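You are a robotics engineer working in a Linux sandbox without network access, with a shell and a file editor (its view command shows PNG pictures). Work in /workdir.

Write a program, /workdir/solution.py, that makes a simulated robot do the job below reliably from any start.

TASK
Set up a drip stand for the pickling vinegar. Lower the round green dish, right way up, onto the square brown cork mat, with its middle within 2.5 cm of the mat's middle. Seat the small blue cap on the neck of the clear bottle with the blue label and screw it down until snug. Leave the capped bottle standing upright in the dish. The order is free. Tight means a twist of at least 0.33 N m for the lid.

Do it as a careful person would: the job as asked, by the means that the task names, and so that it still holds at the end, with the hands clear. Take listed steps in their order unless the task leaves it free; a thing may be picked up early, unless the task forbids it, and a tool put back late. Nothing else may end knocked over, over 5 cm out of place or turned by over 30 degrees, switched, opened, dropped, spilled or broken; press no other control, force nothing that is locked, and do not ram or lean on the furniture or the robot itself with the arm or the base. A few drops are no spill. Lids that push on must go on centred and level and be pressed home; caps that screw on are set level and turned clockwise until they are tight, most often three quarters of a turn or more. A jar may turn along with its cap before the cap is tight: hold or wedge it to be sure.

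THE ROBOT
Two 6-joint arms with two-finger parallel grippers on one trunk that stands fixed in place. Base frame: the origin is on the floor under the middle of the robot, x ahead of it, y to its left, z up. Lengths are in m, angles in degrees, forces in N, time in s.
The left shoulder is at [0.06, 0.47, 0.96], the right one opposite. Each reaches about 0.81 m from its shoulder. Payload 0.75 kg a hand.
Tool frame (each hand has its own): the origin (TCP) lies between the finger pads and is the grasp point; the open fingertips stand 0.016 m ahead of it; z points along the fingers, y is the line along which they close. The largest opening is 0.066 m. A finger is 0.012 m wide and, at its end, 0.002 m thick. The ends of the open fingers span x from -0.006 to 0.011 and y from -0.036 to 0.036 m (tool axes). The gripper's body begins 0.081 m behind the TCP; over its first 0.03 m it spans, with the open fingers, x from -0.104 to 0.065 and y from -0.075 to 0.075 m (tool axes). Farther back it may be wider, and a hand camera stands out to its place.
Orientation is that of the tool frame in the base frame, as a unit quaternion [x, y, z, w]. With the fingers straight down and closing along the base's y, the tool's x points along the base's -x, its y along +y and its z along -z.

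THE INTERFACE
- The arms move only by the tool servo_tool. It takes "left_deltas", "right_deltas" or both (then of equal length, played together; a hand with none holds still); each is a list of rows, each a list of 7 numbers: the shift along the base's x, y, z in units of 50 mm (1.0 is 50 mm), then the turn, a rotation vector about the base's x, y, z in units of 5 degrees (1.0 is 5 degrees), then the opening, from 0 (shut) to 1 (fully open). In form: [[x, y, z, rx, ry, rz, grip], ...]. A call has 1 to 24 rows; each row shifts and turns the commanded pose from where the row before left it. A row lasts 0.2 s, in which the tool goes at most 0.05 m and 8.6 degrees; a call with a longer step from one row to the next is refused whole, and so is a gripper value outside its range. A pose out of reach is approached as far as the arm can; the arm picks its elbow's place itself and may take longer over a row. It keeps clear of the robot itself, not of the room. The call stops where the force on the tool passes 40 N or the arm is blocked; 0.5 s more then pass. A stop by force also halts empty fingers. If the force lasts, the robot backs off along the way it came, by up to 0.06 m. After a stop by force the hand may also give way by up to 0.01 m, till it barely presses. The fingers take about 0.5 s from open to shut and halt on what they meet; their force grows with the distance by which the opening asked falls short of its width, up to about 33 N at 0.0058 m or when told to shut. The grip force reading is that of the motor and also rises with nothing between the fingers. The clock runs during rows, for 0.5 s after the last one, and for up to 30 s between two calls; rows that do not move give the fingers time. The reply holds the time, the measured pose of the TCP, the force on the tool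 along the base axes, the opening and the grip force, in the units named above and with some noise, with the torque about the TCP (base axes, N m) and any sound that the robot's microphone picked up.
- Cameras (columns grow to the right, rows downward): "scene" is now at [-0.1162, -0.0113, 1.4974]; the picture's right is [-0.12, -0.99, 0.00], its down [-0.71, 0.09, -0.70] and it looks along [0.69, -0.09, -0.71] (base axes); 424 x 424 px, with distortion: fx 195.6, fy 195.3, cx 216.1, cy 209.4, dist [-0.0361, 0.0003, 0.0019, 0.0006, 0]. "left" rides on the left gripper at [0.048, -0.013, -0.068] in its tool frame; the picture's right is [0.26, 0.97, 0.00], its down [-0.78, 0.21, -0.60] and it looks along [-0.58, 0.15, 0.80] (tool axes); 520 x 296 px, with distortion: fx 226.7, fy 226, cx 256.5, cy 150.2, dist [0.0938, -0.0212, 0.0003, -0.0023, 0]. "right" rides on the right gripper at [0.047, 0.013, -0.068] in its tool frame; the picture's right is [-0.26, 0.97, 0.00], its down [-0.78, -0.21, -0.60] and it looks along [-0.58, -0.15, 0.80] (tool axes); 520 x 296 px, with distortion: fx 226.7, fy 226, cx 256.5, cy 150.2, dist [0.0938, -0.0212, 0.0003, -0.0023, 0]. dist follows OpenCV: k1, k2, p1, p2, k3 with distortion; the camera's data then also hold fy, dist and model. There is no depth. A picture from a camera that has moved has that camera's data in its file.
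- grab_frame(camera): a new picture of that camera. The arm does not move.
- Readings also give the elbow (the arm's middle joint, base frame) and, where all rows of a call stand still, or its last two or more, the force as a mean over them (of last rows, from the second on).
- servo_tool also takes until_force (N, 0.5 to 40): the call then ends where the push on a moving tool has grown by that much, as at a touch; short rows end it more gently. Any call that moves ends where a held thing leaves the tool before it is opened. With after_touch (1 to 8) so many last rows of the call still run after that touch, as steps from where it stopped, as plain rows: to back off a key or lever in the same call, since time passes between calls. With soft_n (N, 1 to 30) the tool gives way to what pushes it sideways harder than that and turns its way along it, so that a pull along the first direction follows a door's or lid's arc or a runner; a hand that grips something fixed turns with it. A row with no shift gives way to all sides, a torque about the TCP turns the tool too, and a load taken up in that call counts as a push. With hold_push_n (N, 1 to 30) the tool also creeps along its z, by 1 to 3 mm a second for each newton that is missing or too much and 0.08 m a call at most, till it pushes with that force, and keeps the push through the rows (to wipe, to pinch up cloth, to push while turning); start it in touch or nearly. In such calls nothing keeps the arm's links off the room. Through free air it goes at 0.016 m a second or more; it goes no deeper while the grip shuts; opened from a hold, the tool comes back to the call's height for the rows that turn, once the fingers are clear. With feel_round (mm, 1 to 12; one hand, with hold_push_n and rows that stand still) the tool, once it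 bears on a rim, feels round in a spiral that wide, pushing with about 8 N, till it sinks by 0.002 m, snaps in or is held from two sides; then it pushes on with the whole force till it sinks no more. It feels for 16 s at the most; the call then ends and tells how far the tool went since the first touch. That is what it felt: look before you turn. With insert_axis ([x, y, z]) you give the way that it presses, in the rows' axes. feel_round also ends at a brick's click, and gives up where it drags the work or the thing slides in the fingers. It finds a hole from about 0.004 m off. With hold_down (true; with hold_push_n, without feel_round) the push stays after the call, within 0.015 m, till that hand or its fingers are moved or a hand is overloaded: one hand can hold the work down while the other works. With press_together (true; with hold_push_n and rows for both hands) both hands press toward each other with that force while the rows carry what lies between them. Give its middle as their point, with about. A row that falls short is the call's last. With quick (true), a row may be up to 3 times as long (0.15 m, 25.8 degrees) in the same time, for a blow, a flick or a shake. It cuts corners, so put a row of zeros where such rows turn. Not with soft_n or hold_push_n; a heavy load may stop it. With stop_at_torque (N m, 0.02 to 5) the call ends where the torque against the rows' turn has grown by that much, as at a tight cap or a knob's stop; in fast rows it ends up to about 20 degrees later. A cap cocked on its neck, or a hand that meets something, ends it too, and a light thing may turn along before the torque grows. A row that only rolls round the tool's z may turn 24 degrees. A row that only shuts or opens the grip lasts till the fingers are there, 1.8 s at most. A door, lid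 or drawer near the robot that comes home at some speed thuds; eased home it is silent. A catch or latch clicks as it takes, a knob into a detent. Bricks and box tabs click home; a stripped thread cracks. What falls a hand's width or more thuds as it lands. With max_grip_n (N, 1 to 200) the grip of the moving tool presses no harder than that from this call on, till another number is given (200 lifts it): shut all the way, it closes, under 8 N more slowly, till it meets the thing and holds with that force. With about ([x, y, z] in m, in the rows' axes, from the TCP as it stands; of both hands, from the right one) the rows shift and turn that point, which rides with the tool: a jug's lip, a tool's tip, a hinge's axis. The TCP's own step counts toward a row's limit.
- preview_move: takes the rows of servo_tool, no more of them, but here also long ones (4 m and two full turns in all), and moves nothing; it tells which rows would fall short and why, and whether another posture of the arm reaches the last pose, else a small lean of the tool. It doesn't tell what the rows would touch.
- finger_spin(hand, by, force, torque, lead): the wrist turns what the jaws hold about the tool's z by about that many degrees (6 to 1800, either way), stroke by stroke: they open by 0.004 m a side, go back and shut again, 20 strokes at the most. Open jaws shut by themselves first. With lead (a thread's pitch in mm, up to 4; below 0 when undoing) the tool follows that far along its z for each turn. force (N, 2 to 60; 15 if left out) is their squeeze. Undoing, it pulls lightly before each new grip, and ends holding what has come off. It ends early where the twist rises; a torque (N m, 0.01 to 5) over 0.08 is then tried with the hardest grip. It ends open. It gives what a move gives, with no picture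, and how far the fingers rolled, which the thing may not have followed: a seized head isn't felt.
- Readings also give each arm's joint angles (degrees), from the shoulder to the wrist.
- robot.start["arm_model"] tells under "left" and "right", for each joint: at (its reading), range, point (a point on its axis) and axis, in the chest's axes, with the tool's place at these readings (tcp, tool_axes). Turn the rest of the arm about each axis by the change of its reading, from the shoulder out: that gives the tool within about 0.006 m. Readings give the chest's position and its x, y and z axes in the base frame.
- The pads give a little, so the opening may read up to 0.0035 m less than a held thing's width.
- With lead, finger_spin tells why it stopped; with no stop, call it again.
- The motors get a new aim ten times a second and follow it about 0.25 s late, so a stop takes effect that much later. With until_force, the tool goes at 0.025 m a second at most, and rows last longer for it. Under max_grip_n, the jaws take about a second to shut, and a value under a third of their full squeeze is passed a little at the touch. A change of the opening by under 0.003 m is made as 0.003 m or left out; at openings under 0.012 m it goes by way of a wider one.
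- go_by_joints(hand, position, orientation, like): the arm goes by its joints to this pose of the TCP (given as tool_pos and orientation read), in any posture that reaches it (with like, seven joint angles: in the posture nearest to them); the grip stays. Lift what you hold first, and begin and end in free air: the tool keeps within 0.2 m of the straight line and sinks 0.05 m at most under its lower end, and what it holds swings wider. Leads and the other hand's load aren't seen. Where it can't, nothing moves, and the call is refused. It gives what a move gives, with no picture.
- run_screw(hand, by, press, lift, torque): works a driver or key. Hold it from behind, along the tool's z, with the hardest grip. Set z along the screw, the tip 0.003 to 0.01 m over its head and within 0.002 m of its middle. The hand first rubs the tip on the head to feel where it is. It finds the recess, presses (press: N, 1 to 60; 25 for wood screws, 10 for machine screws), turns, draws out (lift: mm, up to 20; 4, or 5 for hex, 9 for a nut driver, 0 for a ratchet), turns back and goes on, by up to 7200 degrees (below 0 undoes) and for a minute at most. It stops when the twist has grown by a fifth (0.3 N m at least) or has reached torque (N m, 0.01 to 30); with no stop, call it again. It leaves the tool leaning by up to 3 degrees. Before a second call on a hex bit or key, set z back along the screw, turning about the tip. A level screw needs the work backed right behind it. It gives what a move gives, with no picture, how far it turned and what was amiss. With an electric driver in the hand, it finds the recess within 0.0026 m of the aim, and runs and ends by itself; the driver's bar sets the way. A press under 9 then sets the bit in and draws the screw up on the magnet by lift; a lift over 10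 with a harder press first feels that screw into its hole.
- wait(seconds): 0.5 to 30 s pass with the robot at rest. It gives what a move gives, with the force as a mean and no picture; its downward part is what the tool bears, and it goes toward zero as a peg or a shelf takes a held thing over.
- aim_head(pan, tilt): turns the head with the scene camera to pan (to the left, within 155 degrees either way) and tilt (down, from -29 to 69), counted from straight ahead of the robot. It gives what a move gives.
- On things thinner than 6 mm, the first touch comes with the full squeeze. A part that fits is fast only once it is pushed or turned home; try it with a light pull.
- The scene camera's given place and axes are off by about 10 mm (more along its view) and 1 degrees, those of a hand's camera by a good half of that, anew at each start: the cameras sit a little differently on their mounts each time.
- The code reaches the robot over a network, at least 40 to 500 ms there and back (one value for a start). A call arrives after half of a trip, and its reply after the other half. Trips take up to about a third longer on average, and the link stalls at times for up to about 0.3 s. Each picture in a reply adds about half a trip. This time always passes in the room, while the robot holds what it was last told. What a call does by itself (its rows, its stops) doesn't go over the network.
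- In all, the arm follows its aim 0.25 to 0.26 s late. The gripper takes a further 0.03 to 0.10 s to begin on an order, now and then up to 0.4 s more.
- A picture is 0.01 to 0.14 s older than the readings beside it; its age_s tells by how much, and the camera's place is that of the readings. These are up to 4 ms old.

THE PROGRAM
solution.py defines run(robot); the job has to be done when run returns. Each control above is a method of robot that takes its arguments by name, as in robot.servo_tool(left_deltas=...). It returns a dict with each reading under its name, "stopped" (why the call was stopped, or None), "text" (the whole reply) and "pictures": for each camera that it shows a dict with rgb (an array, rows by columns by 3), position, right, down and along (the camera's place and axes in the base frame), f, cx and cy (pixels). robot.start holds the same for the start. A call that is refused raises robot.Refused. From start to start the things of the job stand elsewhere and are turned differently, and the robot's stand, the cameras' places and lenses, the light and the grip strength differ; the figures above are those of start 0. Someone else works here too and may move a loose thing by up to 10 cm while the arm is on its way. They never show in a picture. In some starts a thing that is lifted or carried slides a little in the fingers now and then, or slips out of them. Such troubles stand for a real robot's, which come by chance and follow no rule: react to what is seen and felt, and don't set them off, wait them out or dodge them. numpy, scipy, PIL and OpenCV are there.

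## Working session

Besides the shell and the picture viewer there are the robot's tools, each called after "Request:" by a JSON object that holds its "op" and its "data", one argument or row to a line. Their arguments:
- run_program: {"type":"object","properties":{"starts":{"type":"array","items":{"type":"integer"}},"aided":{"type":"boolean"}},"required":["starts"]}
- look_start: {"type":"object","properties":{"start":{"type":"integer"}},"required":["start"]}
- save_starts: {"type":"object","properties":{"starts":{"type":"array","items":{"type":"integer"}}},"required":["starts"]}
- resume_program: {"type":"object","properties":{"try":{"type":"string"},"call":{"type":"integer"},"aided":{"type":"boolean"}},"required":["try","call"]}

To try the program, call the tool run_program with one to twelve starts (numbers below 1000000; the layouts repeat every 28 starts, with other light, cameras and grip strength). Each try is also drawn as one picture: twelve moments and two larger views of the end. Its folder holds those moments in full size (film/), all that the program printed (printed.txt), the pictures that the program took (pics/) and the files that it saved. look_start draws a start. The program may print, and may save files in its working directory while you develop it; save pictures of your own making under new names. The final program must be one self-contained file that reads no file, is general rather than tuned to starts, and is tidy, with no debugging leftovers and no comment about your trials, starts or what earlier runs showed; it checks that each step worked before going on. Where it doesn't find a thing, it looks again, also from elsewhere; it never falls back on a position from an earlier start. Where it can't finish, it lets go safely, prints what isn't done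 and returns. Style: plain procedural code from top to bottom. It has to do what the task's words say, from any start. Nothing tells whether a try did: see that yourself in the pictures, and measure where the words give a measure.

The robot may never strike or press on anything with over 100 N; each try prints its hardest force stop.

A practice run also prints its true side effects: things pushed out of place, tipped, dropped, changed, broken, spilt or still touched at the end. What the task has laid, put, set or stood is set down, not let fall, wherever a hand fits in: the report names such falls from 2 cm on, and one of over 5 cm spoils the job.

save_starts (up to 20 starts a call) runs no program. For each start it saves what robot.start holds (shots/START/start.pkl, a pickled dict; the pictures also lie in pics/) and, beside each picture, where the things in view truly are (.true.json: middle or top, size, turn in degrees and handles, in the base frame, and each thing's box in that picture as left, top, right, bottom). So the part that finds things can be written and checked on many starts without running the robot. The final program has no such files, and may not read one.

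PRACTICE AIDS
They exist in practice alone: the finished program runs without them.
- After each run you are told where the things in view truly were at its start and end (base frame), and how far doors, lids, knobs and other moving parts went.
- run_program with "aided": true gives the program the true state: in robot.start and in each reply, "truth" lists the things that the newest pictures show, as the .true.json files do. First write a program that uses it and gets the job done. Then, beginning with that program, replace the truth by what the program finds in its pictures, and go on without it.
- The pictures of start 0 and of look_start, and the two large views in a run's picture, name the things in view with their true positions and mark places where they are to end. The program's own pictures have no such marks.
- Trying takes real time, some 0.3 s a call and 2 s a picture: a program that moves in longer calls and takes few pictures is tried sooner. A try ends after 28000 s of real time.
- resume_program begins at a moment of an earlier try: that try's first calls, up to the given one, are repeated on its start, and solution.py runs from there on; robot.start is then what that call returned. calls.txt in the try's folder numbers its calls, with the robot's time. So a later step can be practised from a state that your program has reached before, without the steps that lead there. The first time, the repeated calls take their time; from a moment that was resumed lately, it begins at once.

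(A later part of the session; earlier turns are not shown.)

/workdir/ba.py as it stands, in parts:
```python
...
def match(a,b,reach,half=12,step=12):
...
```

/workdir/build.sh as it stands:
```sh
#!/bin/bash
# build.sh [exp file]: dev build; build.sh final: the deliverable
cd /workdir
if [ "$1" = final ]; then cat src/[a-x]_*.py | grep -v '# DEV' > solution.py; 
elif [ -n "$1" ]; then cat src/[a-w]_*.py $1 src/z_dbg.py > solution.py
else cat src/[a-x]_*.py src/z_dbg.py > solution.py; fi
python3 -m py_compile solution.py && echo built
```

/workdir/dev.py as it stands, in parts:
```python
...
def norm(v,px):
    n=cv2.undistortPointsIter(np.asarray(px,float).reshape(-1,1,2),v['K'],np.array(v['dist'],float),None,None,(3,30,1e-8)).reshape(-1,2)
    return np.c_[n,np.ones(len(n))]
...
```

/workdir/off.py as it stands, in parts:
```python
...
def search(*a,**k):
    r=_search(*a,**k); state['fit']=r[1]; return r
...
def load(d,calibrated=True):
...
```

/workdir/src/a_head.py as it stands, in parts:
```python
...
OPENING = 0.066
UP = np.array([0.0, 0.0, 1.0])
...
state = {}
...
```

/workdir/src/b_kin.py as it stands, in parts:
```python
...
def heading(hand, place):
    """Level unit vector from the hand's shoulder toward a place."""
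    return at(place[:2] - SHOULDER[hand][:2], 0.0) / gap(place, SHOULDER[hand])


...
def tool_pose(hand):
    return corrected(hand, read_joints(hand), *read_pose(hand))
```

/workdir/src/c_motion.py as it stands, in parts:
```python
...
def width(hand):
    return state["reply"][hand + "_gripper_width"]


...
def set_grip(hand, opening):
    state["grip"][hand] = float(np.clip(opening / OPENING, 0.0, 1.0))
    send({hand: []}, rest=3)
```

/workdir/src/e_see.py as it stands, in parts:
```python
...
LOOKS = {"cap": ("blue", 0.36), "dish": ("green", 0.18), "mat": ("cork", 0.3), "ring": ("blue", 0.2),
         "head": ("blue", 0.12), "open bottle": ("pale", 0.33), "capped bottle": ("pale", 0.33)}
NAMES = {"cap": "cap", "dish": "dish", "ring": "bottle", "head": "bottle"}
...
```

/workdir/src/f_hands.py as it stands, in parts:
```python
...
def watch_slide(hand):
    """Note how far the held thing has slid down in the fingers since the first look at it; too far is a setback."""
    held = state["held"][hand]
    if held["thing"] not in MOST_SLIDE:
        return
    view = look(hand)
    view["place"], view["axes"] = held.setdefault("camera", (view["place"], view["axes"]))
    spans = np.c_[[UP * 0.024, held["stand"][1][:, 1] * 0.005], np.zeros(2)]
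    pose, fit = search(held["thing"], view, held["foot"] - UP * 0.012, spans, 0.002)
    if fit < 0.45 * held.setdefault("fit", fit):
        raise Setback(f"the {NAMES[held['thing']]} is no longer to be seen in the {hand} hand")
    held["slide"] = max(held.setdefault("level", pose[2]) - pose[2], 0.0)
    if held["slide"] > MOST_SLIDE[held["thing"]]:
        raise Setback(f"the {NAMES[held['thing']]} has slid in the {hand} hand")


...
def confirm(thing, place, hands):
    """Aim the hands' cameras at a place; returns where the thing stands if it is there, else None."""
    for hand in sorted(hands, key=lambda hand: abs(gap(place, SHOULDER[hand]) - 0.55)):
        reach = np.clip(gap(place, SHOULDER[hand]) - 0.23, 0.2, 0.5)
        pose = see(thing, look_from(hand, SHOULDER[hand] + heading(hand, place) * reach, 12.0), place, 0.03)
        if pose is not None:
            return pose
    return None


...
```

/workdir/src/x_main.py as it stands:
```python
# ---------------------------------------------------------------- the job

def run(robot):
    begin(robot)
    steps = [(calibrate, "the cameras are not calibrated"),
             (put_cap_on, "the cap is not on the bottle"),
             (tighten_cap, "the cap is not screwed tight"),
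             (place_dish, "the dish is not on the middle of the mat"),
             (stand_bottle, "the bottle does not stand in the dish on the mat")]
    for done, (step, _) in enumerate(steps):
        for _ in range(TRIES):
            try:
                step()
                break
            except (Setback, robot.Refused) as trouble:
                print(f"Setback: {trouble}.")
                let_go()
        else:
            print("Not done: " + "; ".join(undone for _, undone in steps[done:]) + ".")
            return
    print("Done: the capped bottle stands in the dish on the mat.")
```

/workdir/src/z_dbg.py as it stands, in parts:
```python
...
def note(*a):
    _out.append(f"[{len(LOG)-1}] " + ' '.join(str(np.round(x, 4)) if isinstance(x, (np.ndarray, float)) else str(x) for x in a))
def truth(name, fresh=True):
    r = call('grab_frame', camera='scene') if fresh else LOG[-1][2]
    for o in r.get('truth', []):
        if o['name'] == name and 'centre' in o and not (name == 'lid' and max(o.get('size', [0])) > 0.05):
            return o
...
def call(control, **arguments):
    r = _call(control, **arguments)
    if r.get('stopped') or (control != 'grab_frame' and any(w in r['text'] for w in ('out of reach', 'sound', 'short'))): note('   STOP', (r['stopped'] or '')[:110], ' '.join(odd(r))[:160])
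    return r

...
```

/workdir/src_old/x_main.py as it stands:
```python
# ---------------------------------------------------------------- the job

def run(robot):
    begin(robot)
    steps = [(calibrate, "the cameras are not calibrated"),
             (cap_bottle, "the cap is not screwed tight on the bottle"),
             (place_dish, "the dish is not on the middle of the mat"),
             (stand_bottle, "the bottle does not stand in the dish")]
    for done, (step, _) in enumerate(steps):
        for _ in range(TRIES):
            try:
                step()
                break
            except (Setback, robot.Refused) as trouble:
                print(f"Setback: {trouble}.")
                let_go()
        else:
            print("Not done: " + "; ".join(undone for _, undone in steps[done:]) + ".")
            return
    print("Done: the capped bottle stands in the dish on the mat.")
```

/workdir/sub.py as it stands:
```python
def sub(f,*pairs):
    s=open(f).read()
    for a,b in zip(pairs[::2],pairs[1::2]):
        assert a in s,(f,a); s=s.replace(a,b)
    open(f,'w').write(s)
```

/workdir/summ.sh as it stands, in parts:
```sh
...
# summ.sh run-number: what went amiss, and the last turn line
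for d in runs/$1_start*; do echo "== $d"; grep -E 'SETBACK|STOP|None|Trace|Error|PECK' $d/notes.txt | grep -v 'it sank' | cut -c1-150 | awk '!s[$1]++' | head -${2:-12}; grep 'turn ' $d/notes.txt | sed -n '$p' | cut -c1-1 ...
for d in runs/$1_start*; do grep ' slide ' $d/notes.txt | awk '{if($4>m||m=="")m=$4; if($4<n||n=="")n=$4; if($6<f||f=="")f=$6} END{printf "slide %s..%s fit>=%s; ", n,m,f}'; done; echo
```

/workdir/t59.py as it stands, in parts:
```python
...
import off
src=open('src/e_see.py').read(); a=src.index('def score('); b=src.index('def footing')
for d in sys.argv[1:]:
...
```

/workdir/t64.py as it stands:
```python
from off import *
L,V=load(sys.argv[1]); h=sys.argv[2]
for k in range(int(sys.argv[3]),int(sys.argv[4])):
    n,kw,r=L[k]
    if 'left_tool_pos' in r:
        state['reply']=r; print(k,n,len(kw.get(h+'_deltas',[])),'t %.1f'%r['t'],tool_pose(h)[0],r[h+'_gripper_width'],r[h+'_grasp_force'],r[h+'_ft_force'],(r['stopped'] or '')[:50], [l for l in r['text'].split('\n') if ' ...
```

View /workdir/pics/a.png

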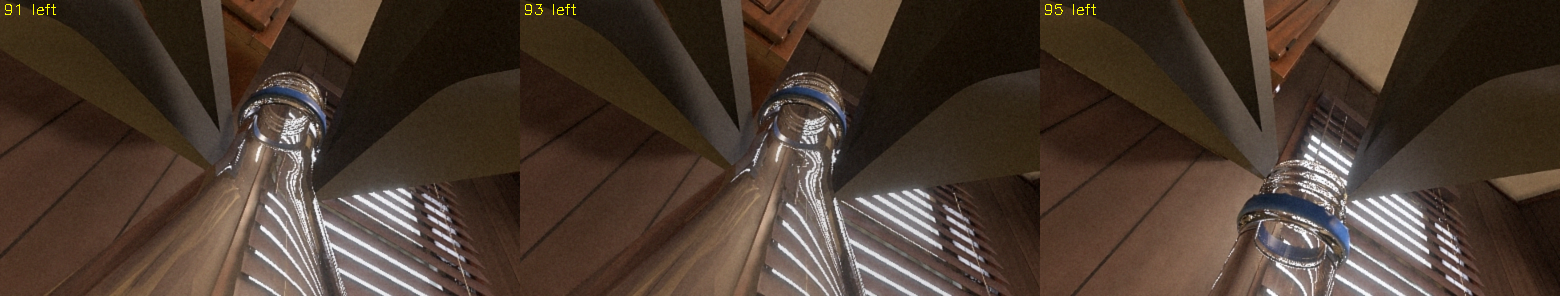

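```bash
cd /workdir && cat > t65.py <<'E'
from off import *
import re
# replay the slide measure with a wider search on every recorded carry
def replay(d, verbose):
    L,V=load(d); N=open(d+'/notes.txt').read().split('\n'); byc={v['call']:v for v in V}
    foot=None; out=[]
    for i,l in enumerate(N):
        m=re.match(r'\[(\d+)\] see (ring|head|cap) (left) \[(.*?)\]',l)
        if m: last=np.array(m.group(4).split(),float)
        m=re.match(r'\[(\d+)\] > grasp left (ring|head|cap)',l)
        if m:
            state['reply']=L[int(m.group(1))+1][2]; held={'foot':last,'stand':tool_pose('left'),'thing':m.group(2)}
        m=re.match(r'\[(\d+)\]\s+slide (ring|head) (\S+) fit (\S+) rise (\S+)',l)
        if m:
            v=dict(byc[int(m.group(1))]); v['place'],v['axes']=held.setdefault('camera',(v['place'],v['axes']))
            T=held['stand'][1]; row=[]
            for name,spans,c in (('A',[UP*0.03,T[:,1]*0.005],0.02),('B',[UP*0.03,T[:,1]*0.006,heading('left',held['foot'])*0.006],0.02)):
                pose,fit=search(held['thing'],v,held['foot']-UP*c,np.c_[spans,np.zeros(len(spans))],0.002)
                s=held.setdefault(name,pose[2])-pose[2]; row+=[s*1000,fit]
            out.append([int(m.group(1)),float(m.group(3)),float(m.group(4)),float(m.group(5))]+row)
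    out=np.array(out); big=(out[:,[1,4,6]].max(1)>8)|(out[:,2]<0.25)
    print(d[5:],'quiet: A %.1f..%.1f fit>=%.2f  B %.1f..%.1f fit>=%.2f'%(out[~big,4].min(),out[~big,4].max(),out[~big,5].min(),out[~big,6].min(),out[~big,6].max(),out[~big,7].min()))
    for r in out[big]: print('    ',np.round(r,2))
for d in sys.argv[1:]: replay(d,0)
E
time python3 t65.py runs/031_start136 runs/029_start112 runs/028_start15 runs/028_start23 runs/029_start111 runs/031_start115 runs/031_start117 2>&1 | tail -30
```

```text
029_start112 quiet: A -3.3..0.0 fit>=0.41  B -0.7..4.7 fit>=0.47
     [89.   28.7   0.32 31.   28.44  0.32 33.56  0.39]
     [134.    31.1    0.35  30.    31.11   0.35  32.67   0.48]
028_start15 quiet: A -4.2..0.0 fit>=0.43  B -4.7..7.1 fit>=0.43
     [58.   34.4   0.37 29.   34.45  0.37 24.67  0.48]
     [95.   -0.7   0.46  2.   -0.67  0.46  9.78  0.44]
     [97.   -1.1   0.48 15.   -1.11  0.47  8.67  0.47]
028_start23 quiet: A -0.7..1.6 fit>=0.36  B -0.7..7.8 fit>=0.42
     [51.   -0.    0.22 24.   26.23  0.22 26.    0.26]
     [93.   36.2   0.25 29.   36.23  0.25 35.56  0.3 ]
     [134.    -0.7    0.58  20.    -0.67   0.58   9.56   0.62]
     [328.     2.9    0.34  20.     2.67   0.34   9.78   0.47]
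     [330.     2.9    0.35  38.     2.45   0.35   9.33   0.46]
     [332.     1.1    0.37  72.     1.11   0.37   8.67   0.42]
029_start111 quiet: A -0.4..2.4 fit>=0.45  B 0.0..6.2 fit>=0.49
     [252.     0.     0.4   25.    -1.78   0.4    9.55   0.55]
     [254.     0.     0.36  34.     0.     0.36  12.44   0.48]
     [256.     0.     0.35  70.    -0.44   0.35  10.89   0.46]
     [258.     0.     0.36  70.    -0.89   0.36  10.     0.47]
     [260.     0.     0.34  67.    -0.44   0.34  13.11   0.48]
     [262.     0.     0.37  67.    -0.89   0.37  13.11   0.48]
     [264.     0.     0.37  68.    -0.67   0.37  13.11   0.48]
     [266.     0.     0.37  68.    -0.89   0.37  13.55   0.51]
     [268.     0.     0.36  67.    -0.89   0.36  14.     0.49]
     [270.     0.     0.37  66.    -0.89   0.37  13.11   0.47]
     [272.     0.     0.38  67.    -0.22   0.38  13.55   0.48]
     [274.     0.     0.4   67.    -0.89   0.39  13.33   0.49]
031_start115 quiet: A -4.4..0.7 fit>=0.34  B -4.2..8.0 fit>=0.45
     [291.     0.     0.36  66.    -3.11   0.36   8.66   0.52]
031_start117 quiet: A -0.7..0.4 fit>=0.46  B -4.9..0.2 fit>=0.47
real	0m6.438s
user	0m5.653s
sys	0m0.964s
```

```bash
cd /workdir && python3 t65.py runs/031_start136 2>&1 | head; cat t57.py | head -20; python3 t64.py runs/031_start136 left 150 168 | cut -c1-110
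```

```text
031_start136 quiet: A -8.7..0.0 fit>=0.32  B 0.0..6.7 fit>=0.46
     [95.    0.    0.12 34.   41.55  0.36 46.89  0.66]
     [151.     0.     0.66  17.     0.     0.66  10.     0.69]
     [348.     0.     0.31  66.    -7.33   0.31   8.     0.46]
     [352.     0.     0.37  65.    -6.01   0.37   8.     0.5 ]
     [354.     0.     0.34  67.    -4.68   0.34   9.11   0.51]
from off import *
for d in sys.argv[1:]:
    L,V=load(d); N=open(d+'/notes.txt').read().split('\n')
    for i,l in enumerate(N):
        if '> set_down' in l:
            a=int(l[1:l.index(']')]); h=l.split()[-1]; out=[]
            pre=[m for m in N[:i] if '> grasp '+h in m][-1]; g=int(pre[1:pre.index(']')])+1
            state['reply']=L[g][2]; z0=tool_pose(h)[0][2]
            for k in range(a-1,a+22):
                n,kw,r=L[k]
                if 'left_tool_pos' not in r: continue
                state['reply']=r; rel=n=='servo_tool' and kw.get(h+'_deltas',[[0]*7])[-1][6]>0
                out.append('%s%.0f(%.0f)'%('R' if rel else '',(tool_pose(h)[0][2]-z0)*1000,r[h+'_ft_force'][2]))
                if rel: break
            t=[o for o in L[a][2].get('truth') or [] if o['name']=='condiment bottle']
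            print(d[5:],pre.split()[-1][:3],' '.join(out), (t[0]['tilt'],round((t[0]['foot_top_z'][0]-.91)*1000)) if t and 'bottle' in pre else '')
150 servo_tool 2 t 197.3 [0.3323 0.2192 1.13  ] 0.0259 25.9 [12.5, -10.6, -7.0]  []
152 servo_tool 1 t 198.5 [0.3311 0.2186 1.1304] 0.0259 25.5 [5.0, -6.8, -5.3]  []
153 servo_tool 3 t 199.8 [0.3306 0.2222 1.1256] 0.0259 26.6 [-0.2, 1.7, 4.9]  []
154 servo_tool 3 t 201.1 [0.331  0.2188 1.1162] 0.0259 25.9 [-2.8, -1.9, 5.8]  []
155 servo_tool 1 t 202.0 [0.3326 0.2198 1.1125] 0.0259 26.3 [-1.5, -0.6, 5.8]  []
156 servo_tool 1 t 202.8 [0.3326 0.2199 1.113 ] 0.0259 26.4 [0.9, 0.0, 0.2]  []
157 servo_tool 3 t 204.3 [0.3326 0.22   1.1145] 0.0659 0.1 [-0.2, -0.3, -2.8]  []
158 servo_tool 3 t 205.7 [0.32   0.2308 1.152 ] 0.0659 0.0 [0.6, -3.6, -11.1]  []
159 servo_tool 3 t 207.0 [0.3076 0.2434 1.1907] 0.0659 0.0 [1.7, -3.5, -10.7]  []
160 servo_tool 1 t 207.8 [0.3037 0.2469 1.2054] 0.0659 0.1 [1.5, -4.5, -9.7]  []
161 servo_tool 24 t 213.3 [0.2706 0.2773 1.2618] 0.0659 0.1 [-5.8, 2.5, -13.2]  []
162 servo_tool 1 t 214.3 [0.2648 0.2814 1.2647] 0.0659 0.0 [-5.5, 3.5, -15.1]  []
163 servo_tool 11 t 217.1 [0.3003 0.4694 1.2217] 0.0659 0.1 [-10.9, -1.7, -15.0]  []
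165 servo_tool 8 t 220.5 [0.3121 0.3536 1.2001] 0.0659 0.1 [0.9, 0.9, 5.9]  []
166 servo_tool 3 t 221.8 [0.3106 0.3521 1.1126] 0.0659 0.1 [11.8, -4.3, 8.7]  []
167 servo_tool 3 t 223.1 [0.3081 0.3519 1.0284] 0.0659 0.0 [4.9, -2.6, 5.7]  []
```

```bash
cd /workdir && python3 - <<'E'
from sub import sub
sub('src/e_see.py', '"capped bottle": ("pale", 0.33)', '"capped bottle": ("pale", 0.46)')
sub('src/f_hands.py', '12.0), place, 0.03)', '12.0), place, 0.06)',
 'UP * 0.024, held', 'UP * 0.03, held', 'held["foot"] - UP * 0.012, spans', 'held["foot"] - UP * 0.02, spans',
 '''    held["slide"] = max(held.setdefault("level", pose[2]) - pose[2], 0.0)
''', '''    lifted = tool_pose(hand)[0][2] - held["stand"][0][2]
    held["slide"] = max(min(held.setdefault("level", pose[2]) - pose[2], lifted), 0.0)
''')
E
./build.sh; grep -n "stand\"\]" src/*.py | cut -c1-160
```

```text
built
src/f_hands.py:35:    spans = np.c_[[UP * 0.03, held["stand"][1][:, 1] * 0.005], np.zeros(2)]
src/f_hands.py:39:    lifted = tool_pose(hand)[0][2] - held["stand"][0][2]
src/f_hands.py:47:    state["held"][hand]["stand"] = (place, tool)
src/f_hands.py:113:    place, tool = held["stand"]
src/h_cap.py:171:    state["held"]["left"]["stand"] = tool_pose("left")
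```

```bash
cd /workdir && cat > moved.py <<'E'
import sys,re,glob,numpy as np
K={'open bottle':'b','capped bottle':'b','ring':'b','head':'b','cap':'cap','dish':'dish','mat':'mat'}
for d in sorted(sum((glob.glob('runs/%s_*'%a) for a in sys.argv[1:]),[])):
    last={}
    for l in open(d+'/notes.txt'):
        m=re.match(r'\[(\d+)\] > grasp (\w+) (\w+)',l)
        if m and not (m.group(2)=='right' and m.group(3)!='dish'): last.pop(K[m.group(3)],None)
        m=re.match(r'\[(\d+)\] see (.+?) (left|right|scene) \[(.*?)\]',l)
        if m:
            p=np.array(m.group(4).split(),float)[:2]; k=K[m.group(2)]
            if k in last and np.linalg.norm(p-last[k])>0.018: print(d[5:],m.group(1),m.group(2),m.group(3),last[k],'->',p)
            last[k]=p
E
python3 moved.py 024 027 028 029 031 | awk '{c[$1]++; if(c[$1]<3) print}' | cut -c1-120
```

```text
Traceback (most recent call last):
  File "/workdir/moved.py", line 7, in <module>
    if m and not (m.group(2)=='right' and m.group(3)!='dish'): last.pop(K[m.group(3)],None)
                                                                        ~^^^^^^^^^^^^
KeyError: 'bottle'
```

```bash
cd /workdir && sed -i "s/K={/K={'bottle':'b',/" moved.py; python3 moved.py 021 022 023 024 027 028 029 031 | awk '{c[$1]++; if(c[$1]<3) print}' | cut -c1-120; ls runs | cut -d_ -f1 | uniq -c | tr '\n' ' '
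```

```text
024_start14 237 dish right [ 0.5349 -0.2012] -> [ 0.5331 -0.2747]
024_start15 133 ring left [0.6703 0.5037] -> [0.5973 0.557 ]
024_start15 149 open bottle left [0.5973 0.557 ] -> [0.658  0.4987]
027_start16 242 dish right [ 0.4256 -0.1508] -> [ 0.417  -0.2347]
028_start20 242 dish right [ 0.3331 -0.3141] -> [ 0.3518 -0.3633]
029_start108 351 capped bottle right [0.378  0.1043] -> [ 0.3767 -0.1027]
029_start108 355 capped bottle left [ 0.3767 -0.1027] -> [ 0.3853 -0.0813]
029_start109 308 capped bottle left [0.5853 0.5093] -> [0.584 0.3  ]
029_start109 328 capped bottle right [0.584 0.3  ] -> [ 0.374 -0.025]
029_start110 233 dish right [ 0.4961 -0.2684] -> [ 0.5583 -0.2833]
029_start113 192 dish right [ 0.3832 -0.2492] -> [ 0.3488 -0.3333]
031_start117 324 head left [ 0.3467 -0.0717] -> [ 0.3057 -0.071 ]
031_start117 336 capped bottle scene [ 0.3057 -0.071 ] -> [ 0.346 -0.072]
031_start118 332 head left [ 0.429  -0.0687] -> [ 0.393  -0.0553]
031_start118 344 capped bottle scene [ 0.393  -0.0553] -> [ 0.4283 -0.0687]
031_start120 192 dish right [ 0.4427 -0.1967] -> [ 0.4051 -0.1567]
      1 003       6 004       1 005       1 006       1 007       1 008       1 009       1 010       1 011       1 012       1 013       1 014       1 015       1 016       1 017       2 018       6 019       3 020       1 021       1 022       1 023       6 024       1 025       1 026       4 027       4 028       6 029       2 030      12 031 
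```

```bash
cd /workdir && cat src/x_main.py > exp7.py && cat >> exp7.py <<'E'

_drops = []
_ws0 = watch_slide
def watch_slide(hand):
    h = state['held'][hand]
    rise = tool_pose(hand)[0][2] - h['stand'][0][2]
    if h['thing'] == 'cap' and ((len(_drops) == 0 and 0.03 < rise < 0.1) or (len(_drops) == 1 and rise > 0.2)):
        _drops.append(rise); note('DROP', rise)
        g = (width(hand) + 0.005) / OPENING
        try:
            call('servo_tool', left_deltas=[[0]*6 + [g]] * 3); set_grip(hand, 0.0)
        finally:
            o = truth('lid'); note('after drop', o and (o['centre'], o['tilt']))
    _ws0(hand)
E
./build.sh exp7.py
```

```text
built
```

Request:
{"op": "run_program", "data": {
  "starts": [7,12,16],
  "aided": true
}}

```text
start 7: the program ran to its end; ended at 594 s after 349 calls; force stops 0; side effects: vinegar bottle/cap is still touched; picture: runs/032_start7/film.png
truly, at the start (base frame, m): nut dish middle [0.45, -0.229, 0.93], turned -17.0 degrees; cork trivet middle [0.385, -0.013, 0.913], turned -123.0 degrees; condiment bottle middle [0.302, 0.172, 1.026], turned 3.0 degrees; nut dish top [0.45, -0.229, 0.914], turned -17.0 degrees; apple ring middle [0.31, -0.53, 0.913], turned -90.0 degrees; apple ring middle [0.385, -0.53, 0.913], turned -90.0 degrees; lid middle [0.37, 0.32, 0.919], turned -90.0 degrees; apple ring middle [0.46, -0.53, 0.913], turned -90.0 degrees; popping corn cup middle [0.34, 0.7, 0.94], turned -90.0 degrees; lid middle [0.63, -0.51, 0.999], turned -90.0 degrees; screw-top jelly jar middle [0.63, -0.51, 0.956], turned -90.0 degrees; popper switch middle [0.463, 0.78, 0.954], turned to 0.0 degrees (shut 0.0, open 60.0); pint canning jar middle [0.6, -0.28, 0.971], turned -90.0 degrees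; dehydrator top tray middle [0.597, -0.76, 1.077], slid to 0.0 (shut 0.0, open 0.19); popper hood middle [0.548, 0.819, 1.169], turned to -0.0 degrees (shut 0.0, open 100.0); jar cabinet right drawer middle [0.462, 0.474, 0.755], slid to 0.0 (shut 0.0, open 0.368)
truly, at the end (base frame, m): nut dish middle [0.45, -0.229, 0.93], turned -17.0 degrees; cork trivet middle [0.385, -0.013, 0.913], turned -123.0 degrees; condiment bottle middle [0.302, 0.172, 1.026], turned 3.0 degrees; nut dish top [0.45, -0.229, 0.914], turned -17.0 degrees; apple ring middle [0.31, -0.53, 0.913], turned -90.0 degrees; apple ring middle [0.385, -0.53, 0.913], turned -90.0 degrees; apple ring middle [0.46, -0.53, 0.913], turned -90.0 degrees; popping corn cup middle [0.34, 0.7, 0.94], turned -90.0 degrees; lid middle [0.63, -0.51, 0.999], turned -90.0 degrees; popper hood middle [0.548, 0.819, 1.169], turned to -0.0 degrees (shut 0.0, open 100.0); screw-top jelly jar middle [0.63, -0.51, 0.956], turned -90.0 degrees; popper switch middle [0.463, 0.78, 0.954], turned to 0.0 degrees (shut 0.0, open 60.0); dehydrator top tray middle [0.597, -0.76, 1.077], slid to 0.0 (shut 0.0, open 0.19); pint canning jar middle [0.6, -0.28, 0.971], turned -90.0 degrees
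truly, parts that move: popper switch turns from 0 (shut) to 60 (open) degrees: 0 at the start, 0 to 0 on the way, 0 at the end; dehydrator top tray slides from 0 (shut) to 190 (open) mm: 0 at the start, 0 to 0 on the way, 0 at the end; popper hood turns from 0 (shut) to 100 (open) degrees: -0 at the start, -0 to -0 on the way, -0 at the end; jar cabinet right drawer slides from 0 (shut) to 368 (open) mm: 0 at the start, 0 to 0 on the way, 0 at the end; window cabinet right drawer slides from 0 (shut) to 368 (open) mm: 0 at the start, 0 to 0 on the way, 0 at the end; dehydrator middle tray slides from 0 (shut) to 190 (open) mm: 0 at the start, 0 to 0 on the way, 0 at the end; blind slat turns from 0 (shut) to 72 (open) degrees: 0 at the start, 0 to 0 on the way, 0 at the end; blind slat turns from 0 (shut) to 72 (open) degrees: 0 at the start, 0 to 0 on the way, 0 at the end
Setback: the cap slipped out of the left hand.
Setback: the cap slipped out of the left hand.
Setback: the cap is nowhere to be seen.
Setback: the cap is nowhere to be seen.
Setback: the cap is nowhere to be seen.
Setback: the cap is nowhere to be seen.
Not done: the cap is not on the bottle; the cap is not screwed tight; the dish is not on the middle of the mat; the bottle does not stand in the dish on the mat.

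start 12: the program ran to its end; ended at 619 s after 376 calls; force stops 0; side effects: vinegar bottle/cap was dropped, not set down; picture: runs/032_start12/film.png
truly, at the start (base frame, m): nut dish middle [0.385, -0.245, 0.93], turned 155.0 degrees; cork trivet middle [0.426, -0.049, 0.913], turned 90.0 degrees; condiment bottle middle [0.382, 0.153, 1.026], turned 132.0 degrees; nut dish top [0.385, -0.245, 0.914], turned 155.0 degrees; apple ring middle [0.31, -0.53, 0.913], turned -90.0 degrees; apple ring middle [0.385, -0.53, 0.913], turned -90.0 degrees; lid middle [0.37, 0.32, 0.919], turned -90.0 degrees; apple ring middle [0.46, -0.53, 0.913], turned -90.0 degrees; popping corn cup middle [0.34, 0.7, 0.94], turned -90.0 degrees; lid middle [0.63, -0.485, 0.999], turned -90.0 degrees; screw-top jelly jar middle [0.63, -0.485, 0.956], turned -90.0 degrees; popper switch middle [0.463, 0.78, 0.954], turned to 0.0 degrees (shut 0.0, open 60.0); pint canning jar middle [0.6, -0.255, 0.971], turned -90.0 degrees; dehydrator top tray middle [0.597, -0.76, 1.077], slid to 0.0 (shut 0.0, open 0.19); popper hood middle [0.548, 0.819, 1.169], turned to -0.0 degrees (shut 0.0, open 100.0); jar cabinet right drawer middle [0.462, 0.474, 0.755], slid to 0.0 (shut 0.0, open 0.368)
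truly, at the end (base frame, m): nut dish middle [0.385, -0.245, 0.93], turned 155.0 degrees; cork trivet middle [0.426, -0.049, 0.913], turned 90.0 degrees; condiment bottle middle [0.335, 0.195, 1.026], turned 133.0 degrees; nut dish top [0.385, -0.245, 0.914], turned 155.0 degrees; apple ring middle [0.31, -0.53, 0.913], turned -90.0 degrees; apple ring middle [0.385, -0.53, 0.913], turned -90.0 degrees; apple ring middle [0.46, -0.53, 0.913], turned -90.0 degrees; popping corn cup middle [0.34, 0.7, 0.94], turned -90.0 degrees; lid middle [0.63, -0.485, 0.999], turned -90.0 degrees; screw-top jelly jar middle [0.63, -0.485, 0.956], turned -90.0 degrees; popper hood middle [0.548, 0.819, 1.169], turned to -0.0 degrees (shut 0.0, open 100.0); dehydrator top tray middle [0.597, -0.76, 1.077], slid to 0.0 (shut 0.0, open 0.19); popper switch middle [0.463, 0.78, 0.954], turned to 0.0 degrees (shut 0.0, open 60.0)
truly, parts that move: popper switch turns from 0 (shut) to 60 (open) degrees: 0 at the start, 0 to 0 on the way, 0 at the end; dehydrator top tray slides from 0 (shut) to 190 (open) mm: 0 at the start, 0 to 0 on the way, 0 at the end; popper hood turns from 0 (shut) to 100 (open) degrees: -0 at the start, -0 to -0 on the way, -0 at the end; jar cabinet right drawer slides from 0 (shut) to 368 (open) mm: 0 at the start, 0 to 0 on the way, 0 at the end; window cabinet right drawer slides from 0 (shut) to 368 (open) mm: 0 at the start, 0 to 0 on the way, 0 at the end; dehydrator middle tray slides from 0 (shut) to 190 (open) mm: 0 at the start, 0 to 0 on the way, 0 at the end; blind slat turns from 0 (shut) to 72 (open) degrees: 0 at the start, 0 to 0 on the way, 0 at the end; blind slat turns from 0 (shut) to 72 (open) degrees: 0 at the start, 0 to 0 on the way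, 0 at the end
Setback: the cap slipped out of the left hand.
Setback: the cap slipped out of the left hand.
Setback: the cap is nowhere to be seen.
Setback: the cap is nowhere to be seen.
Setback: the cap is nowhere to be seen.
Setback: the cap is nowhere to be seen.
Not done: the cap is not on the bottle; the cap is not screwed tight; the dish is not on the middle of the mat; the bottle does not stand in the dish on the mat.

start 16: the program ran to its end; ended at 726 s after 391 calls; force stops 0; side effects: none; picture: runs/032_start16/film.png
truly, at the start (base frame, m): nut dish middle [0.426, -0.157, 0.93], turned -127.0 degrees; cork trivet middle [0.388, 0.03, 0.913], turned -90.0 degrees; condiment bottle middle [0.461, 0.188, 1.026], turned -107.0 degrees; nut dish top [0.426, -0.157, 0.914], turned -127.0 degrees; apple ring middle [0.36, -0.53, 0.913], turned -90.0 degrees; apple ring middle [0.435, -0.53, 0.913], turned -90.0 degrees; lid middle [0.42, 0.32, 0.919], turned -90.0 degrees; apple ring middle [0.51, -0.53, 0.913], turned -90.0 degrees; popping corn cup middle [0.39, 0.7, 0.94], turned -90.0 degrees; lid middle [0.618, -0.45, 0.999], turned -90.0 degrees; screw-top jelly jar middle [0.618, -0.45, 0.956], turned -90.0 degrees; pint canning jar middle [0.588, -0.22, 0.971], turned -90.0 degrees
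truly, at the end (base frame, m): nut dish middle [0.426, -0.157, 0.93], turned -127.0 degrees; cork trivet middle [0.388, 0.03, 0.913], turned -90.0 degrees; condiment bottle middle [0.349, 0.211, 1.026], turned -113.0 degrees; nut dish top [0.426, -0.157, 0.914], turned -127.0 degrees; apple ring middle [0.36, -0.53, 0.913], turned -90.0 degrees; apple ring middle [0.435, -0.53, 0.913], turned -90.0 degrees; popping corn cup middle [0.39, 0.7, 0.94], turned -90.0 degrees; apple ring middle [0.51, -0.53, 0.913], turned -90.0 degrees; lid middle [0.618, -0.45, 0.999], turned -90.0 degrees; screw-top jelly jar middle [0.618, -0.45, 0.956], turned -90.0 degrees
truly, parts that move: jar cabinet right drawer slides from 0 (shut) to 368 (open) mm: 0 at the start, 0 to 0 on the way, 0 at the end; window cabinet right drawer slides from 0 (shut) to 368 (open) mm: 0 at the start, 0 to 0 on the way, 0 at the end; dehydrator top tray slides from 0 (shut) to 190 (open) mm: 0 at the start, 0 to 0 on the way, 0 at the end; popper switch turns from 0 (shut) to 60 (open) degrees: 0 at the start, 0 to 0 on the way, 0 at the end; window cabinet left drawer slides from 0 (shut) to 368 (open) mm: 0 at the start, 0 to 0 on the way, 0 at the end
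Setback: the cap slipped out of the left hand.
Setback: the cap slipped out of the left hand.
Setback: the cap is nowhere to be seen.
Setback: the cap is nowhere to be seen.
Setback: the cap is nowhere to be seen.
Setback: the cap is nowhere to be seen.
Not done: the cap is not on the bottle; the cap is not screwed tight; the dish is not on the middle of the mat; the bottle does not stand in the dish on the mat.
```

```bash
cd /workdir && for s in 7 12 16; do grep -E "DROP|after drop|see cap " runs/032_start$s/notes.txt | cut -c1-120 | head -14; echo; done
```

```text
[31] see cap scene [0.374  0.3227 0.91  ] fit 0.47 err [4.  2.7] tilt 0 foot 0.91
[37] see cap left [0.3709 0.3213 0.91  ] fit 0.80 err [0.9 1.3] tilt 0 foot 0.91
[45] see cap left [0.3713 0.3213 0.91  ] fit 0.71 err [1.3 1.3] tilt 0 foot 0.91
[49] DROP 0.0398
[52] after drop ([0.334, 0.349, 0.919], 180)
[65] see cap scene [0.3353 0.3467 0.91  ] fit 0.39 err [ 1.3 -2.3] tilt 180 foot 0.91
[71] see cap left [0.3367 0.3511 0.91  ] fit 0.72 err [2.7 2.1] tilt 180 foot 0.91
[79] see cap left [0.3376 0.3502 0.91  ] fit 0.60 err [3.6 1.2] tilt 180 foot 0.91
[106] DROP 0.2697
[109] after drop None
[126] see cap scene None fit 0.14
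[130] see cap left None fit 0.00
[134] see cap right None fit 0.00
[170] see cap right None fit 0.26

[31] see cap scene [0.3691 0.3253 0.91  ] fit 0.54 err [-0.9  5.3] tilt 0 foot 0.91
[84] see cap left [0.3691 0.324  0.91  ] fit 0.77 err [-0.9  4. ] tilt 0 foot 0.91
[91] see cap left [0.3682 0.324  0.91  ] fit 0.73 err [-1.8  4. ] tilt 0 foot 0.91
[95] DROP 0.041
[98] after drop ([0.369, 0.32, 0.919], 0)
[111] see cap scene [0.3682 0.3253 0.91  ] fit 0.56 err [-0.8  5.3] tilt 0 foot 0.91
[119] see cap left [0.3678 0.324  0.91  ] fit 0.78 err [-1.2  4. ] tilt 0 foot 0.91
[127] see cap left [0.3678 0.324  0.91  ] fit 0.74 err [-1.2  4. ] tilt 0 foot 0.91
[157] DROP 0.2686
[160] after drop None
[177] see cap scene None fit 0.14
[181] see cap left None fit 0.00
[185] see cap right None fit 0.00
[226] see cap scene None fit 0.05

[31] see cap scene [0.4158 0.324  0.91  ] fit 0.51 err [-4.2  4. ] tilt 0 foot 0.91
[79] see cap left [0.4158 0.3244 0.91  ] fit 0.80 err [-4.2  4.4] tilt 0 foot 0.91
[87] see cap left [0.4153 0.3249 0.91  ] fit 0.72 err [-4.7  4.9] tilt 0 foot 0.91
[91] DROP 0.0399
[94] after drop ([0.466, 0.331, 0.919], 180)
[107] see cap scene [0.4616 0.3387 0.91  ] fit 0.38 err [-4.4  7.7] tilt 180 foot 0.91
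[113] see cap left [0.4633 0.3351 0.91  ] fit 0.63 err [-2.7  4.1] tilt 180 foot 0.91
[120] see cap left [0.4656 0.3369 0.91  ] fit 0.48 err [-0.4  5.9] tilt 180 foot 0.91
[148] DROP 0.2709
[151] after drop None
[168] see cap scene None fit 0.14
[172] see cap left None fit 0.00
[176] see cap right None fit 0.00
[212] see cap left None fit 0.00
```

View /workdir/runs/032_start7/film.png

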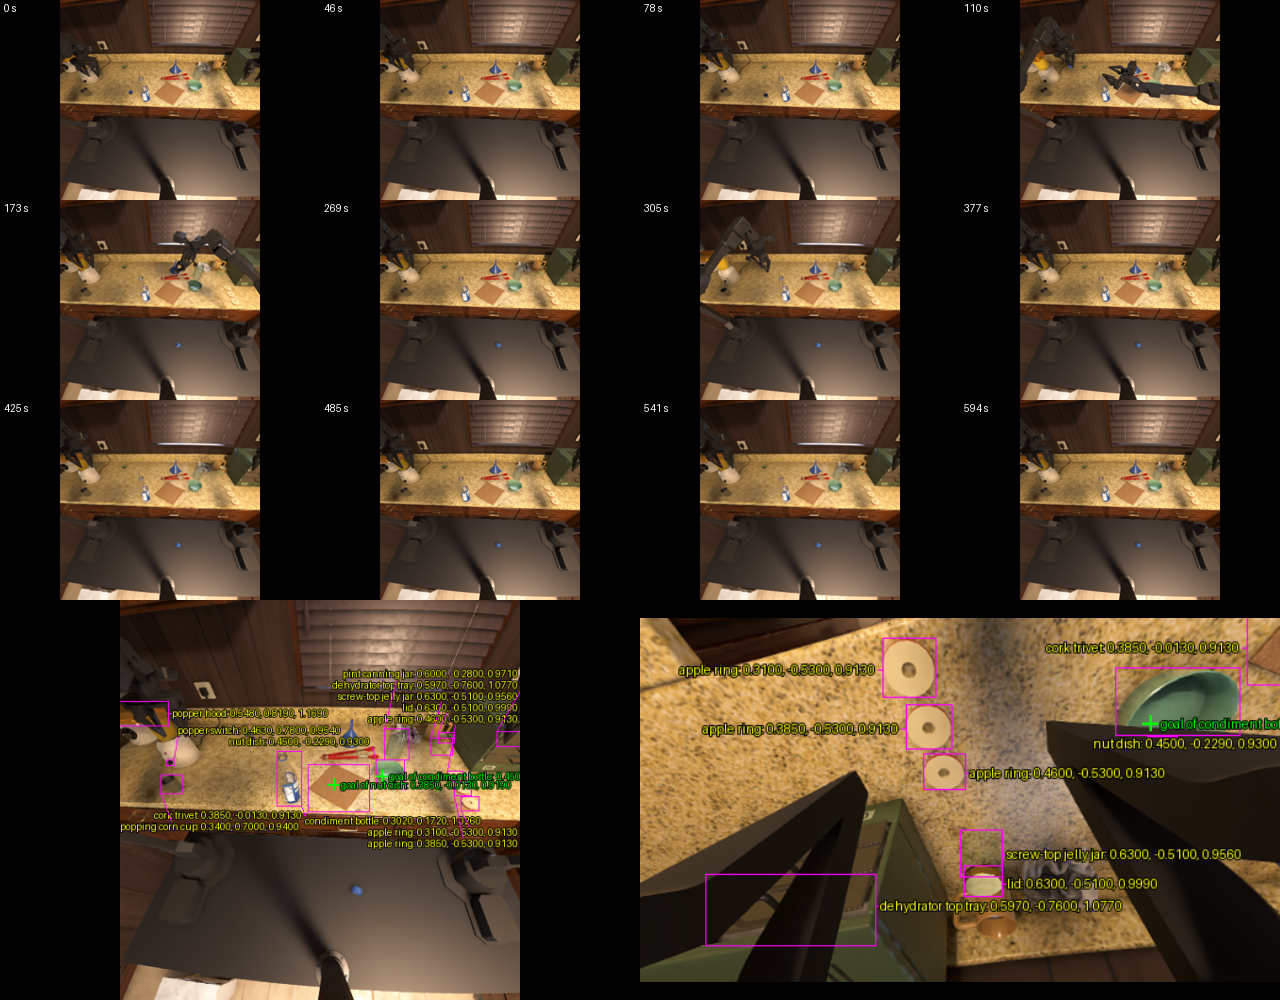

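```bash
cd /workdir && ./build.sh && grep -c DROP solution.py
```

```text
built
0
```

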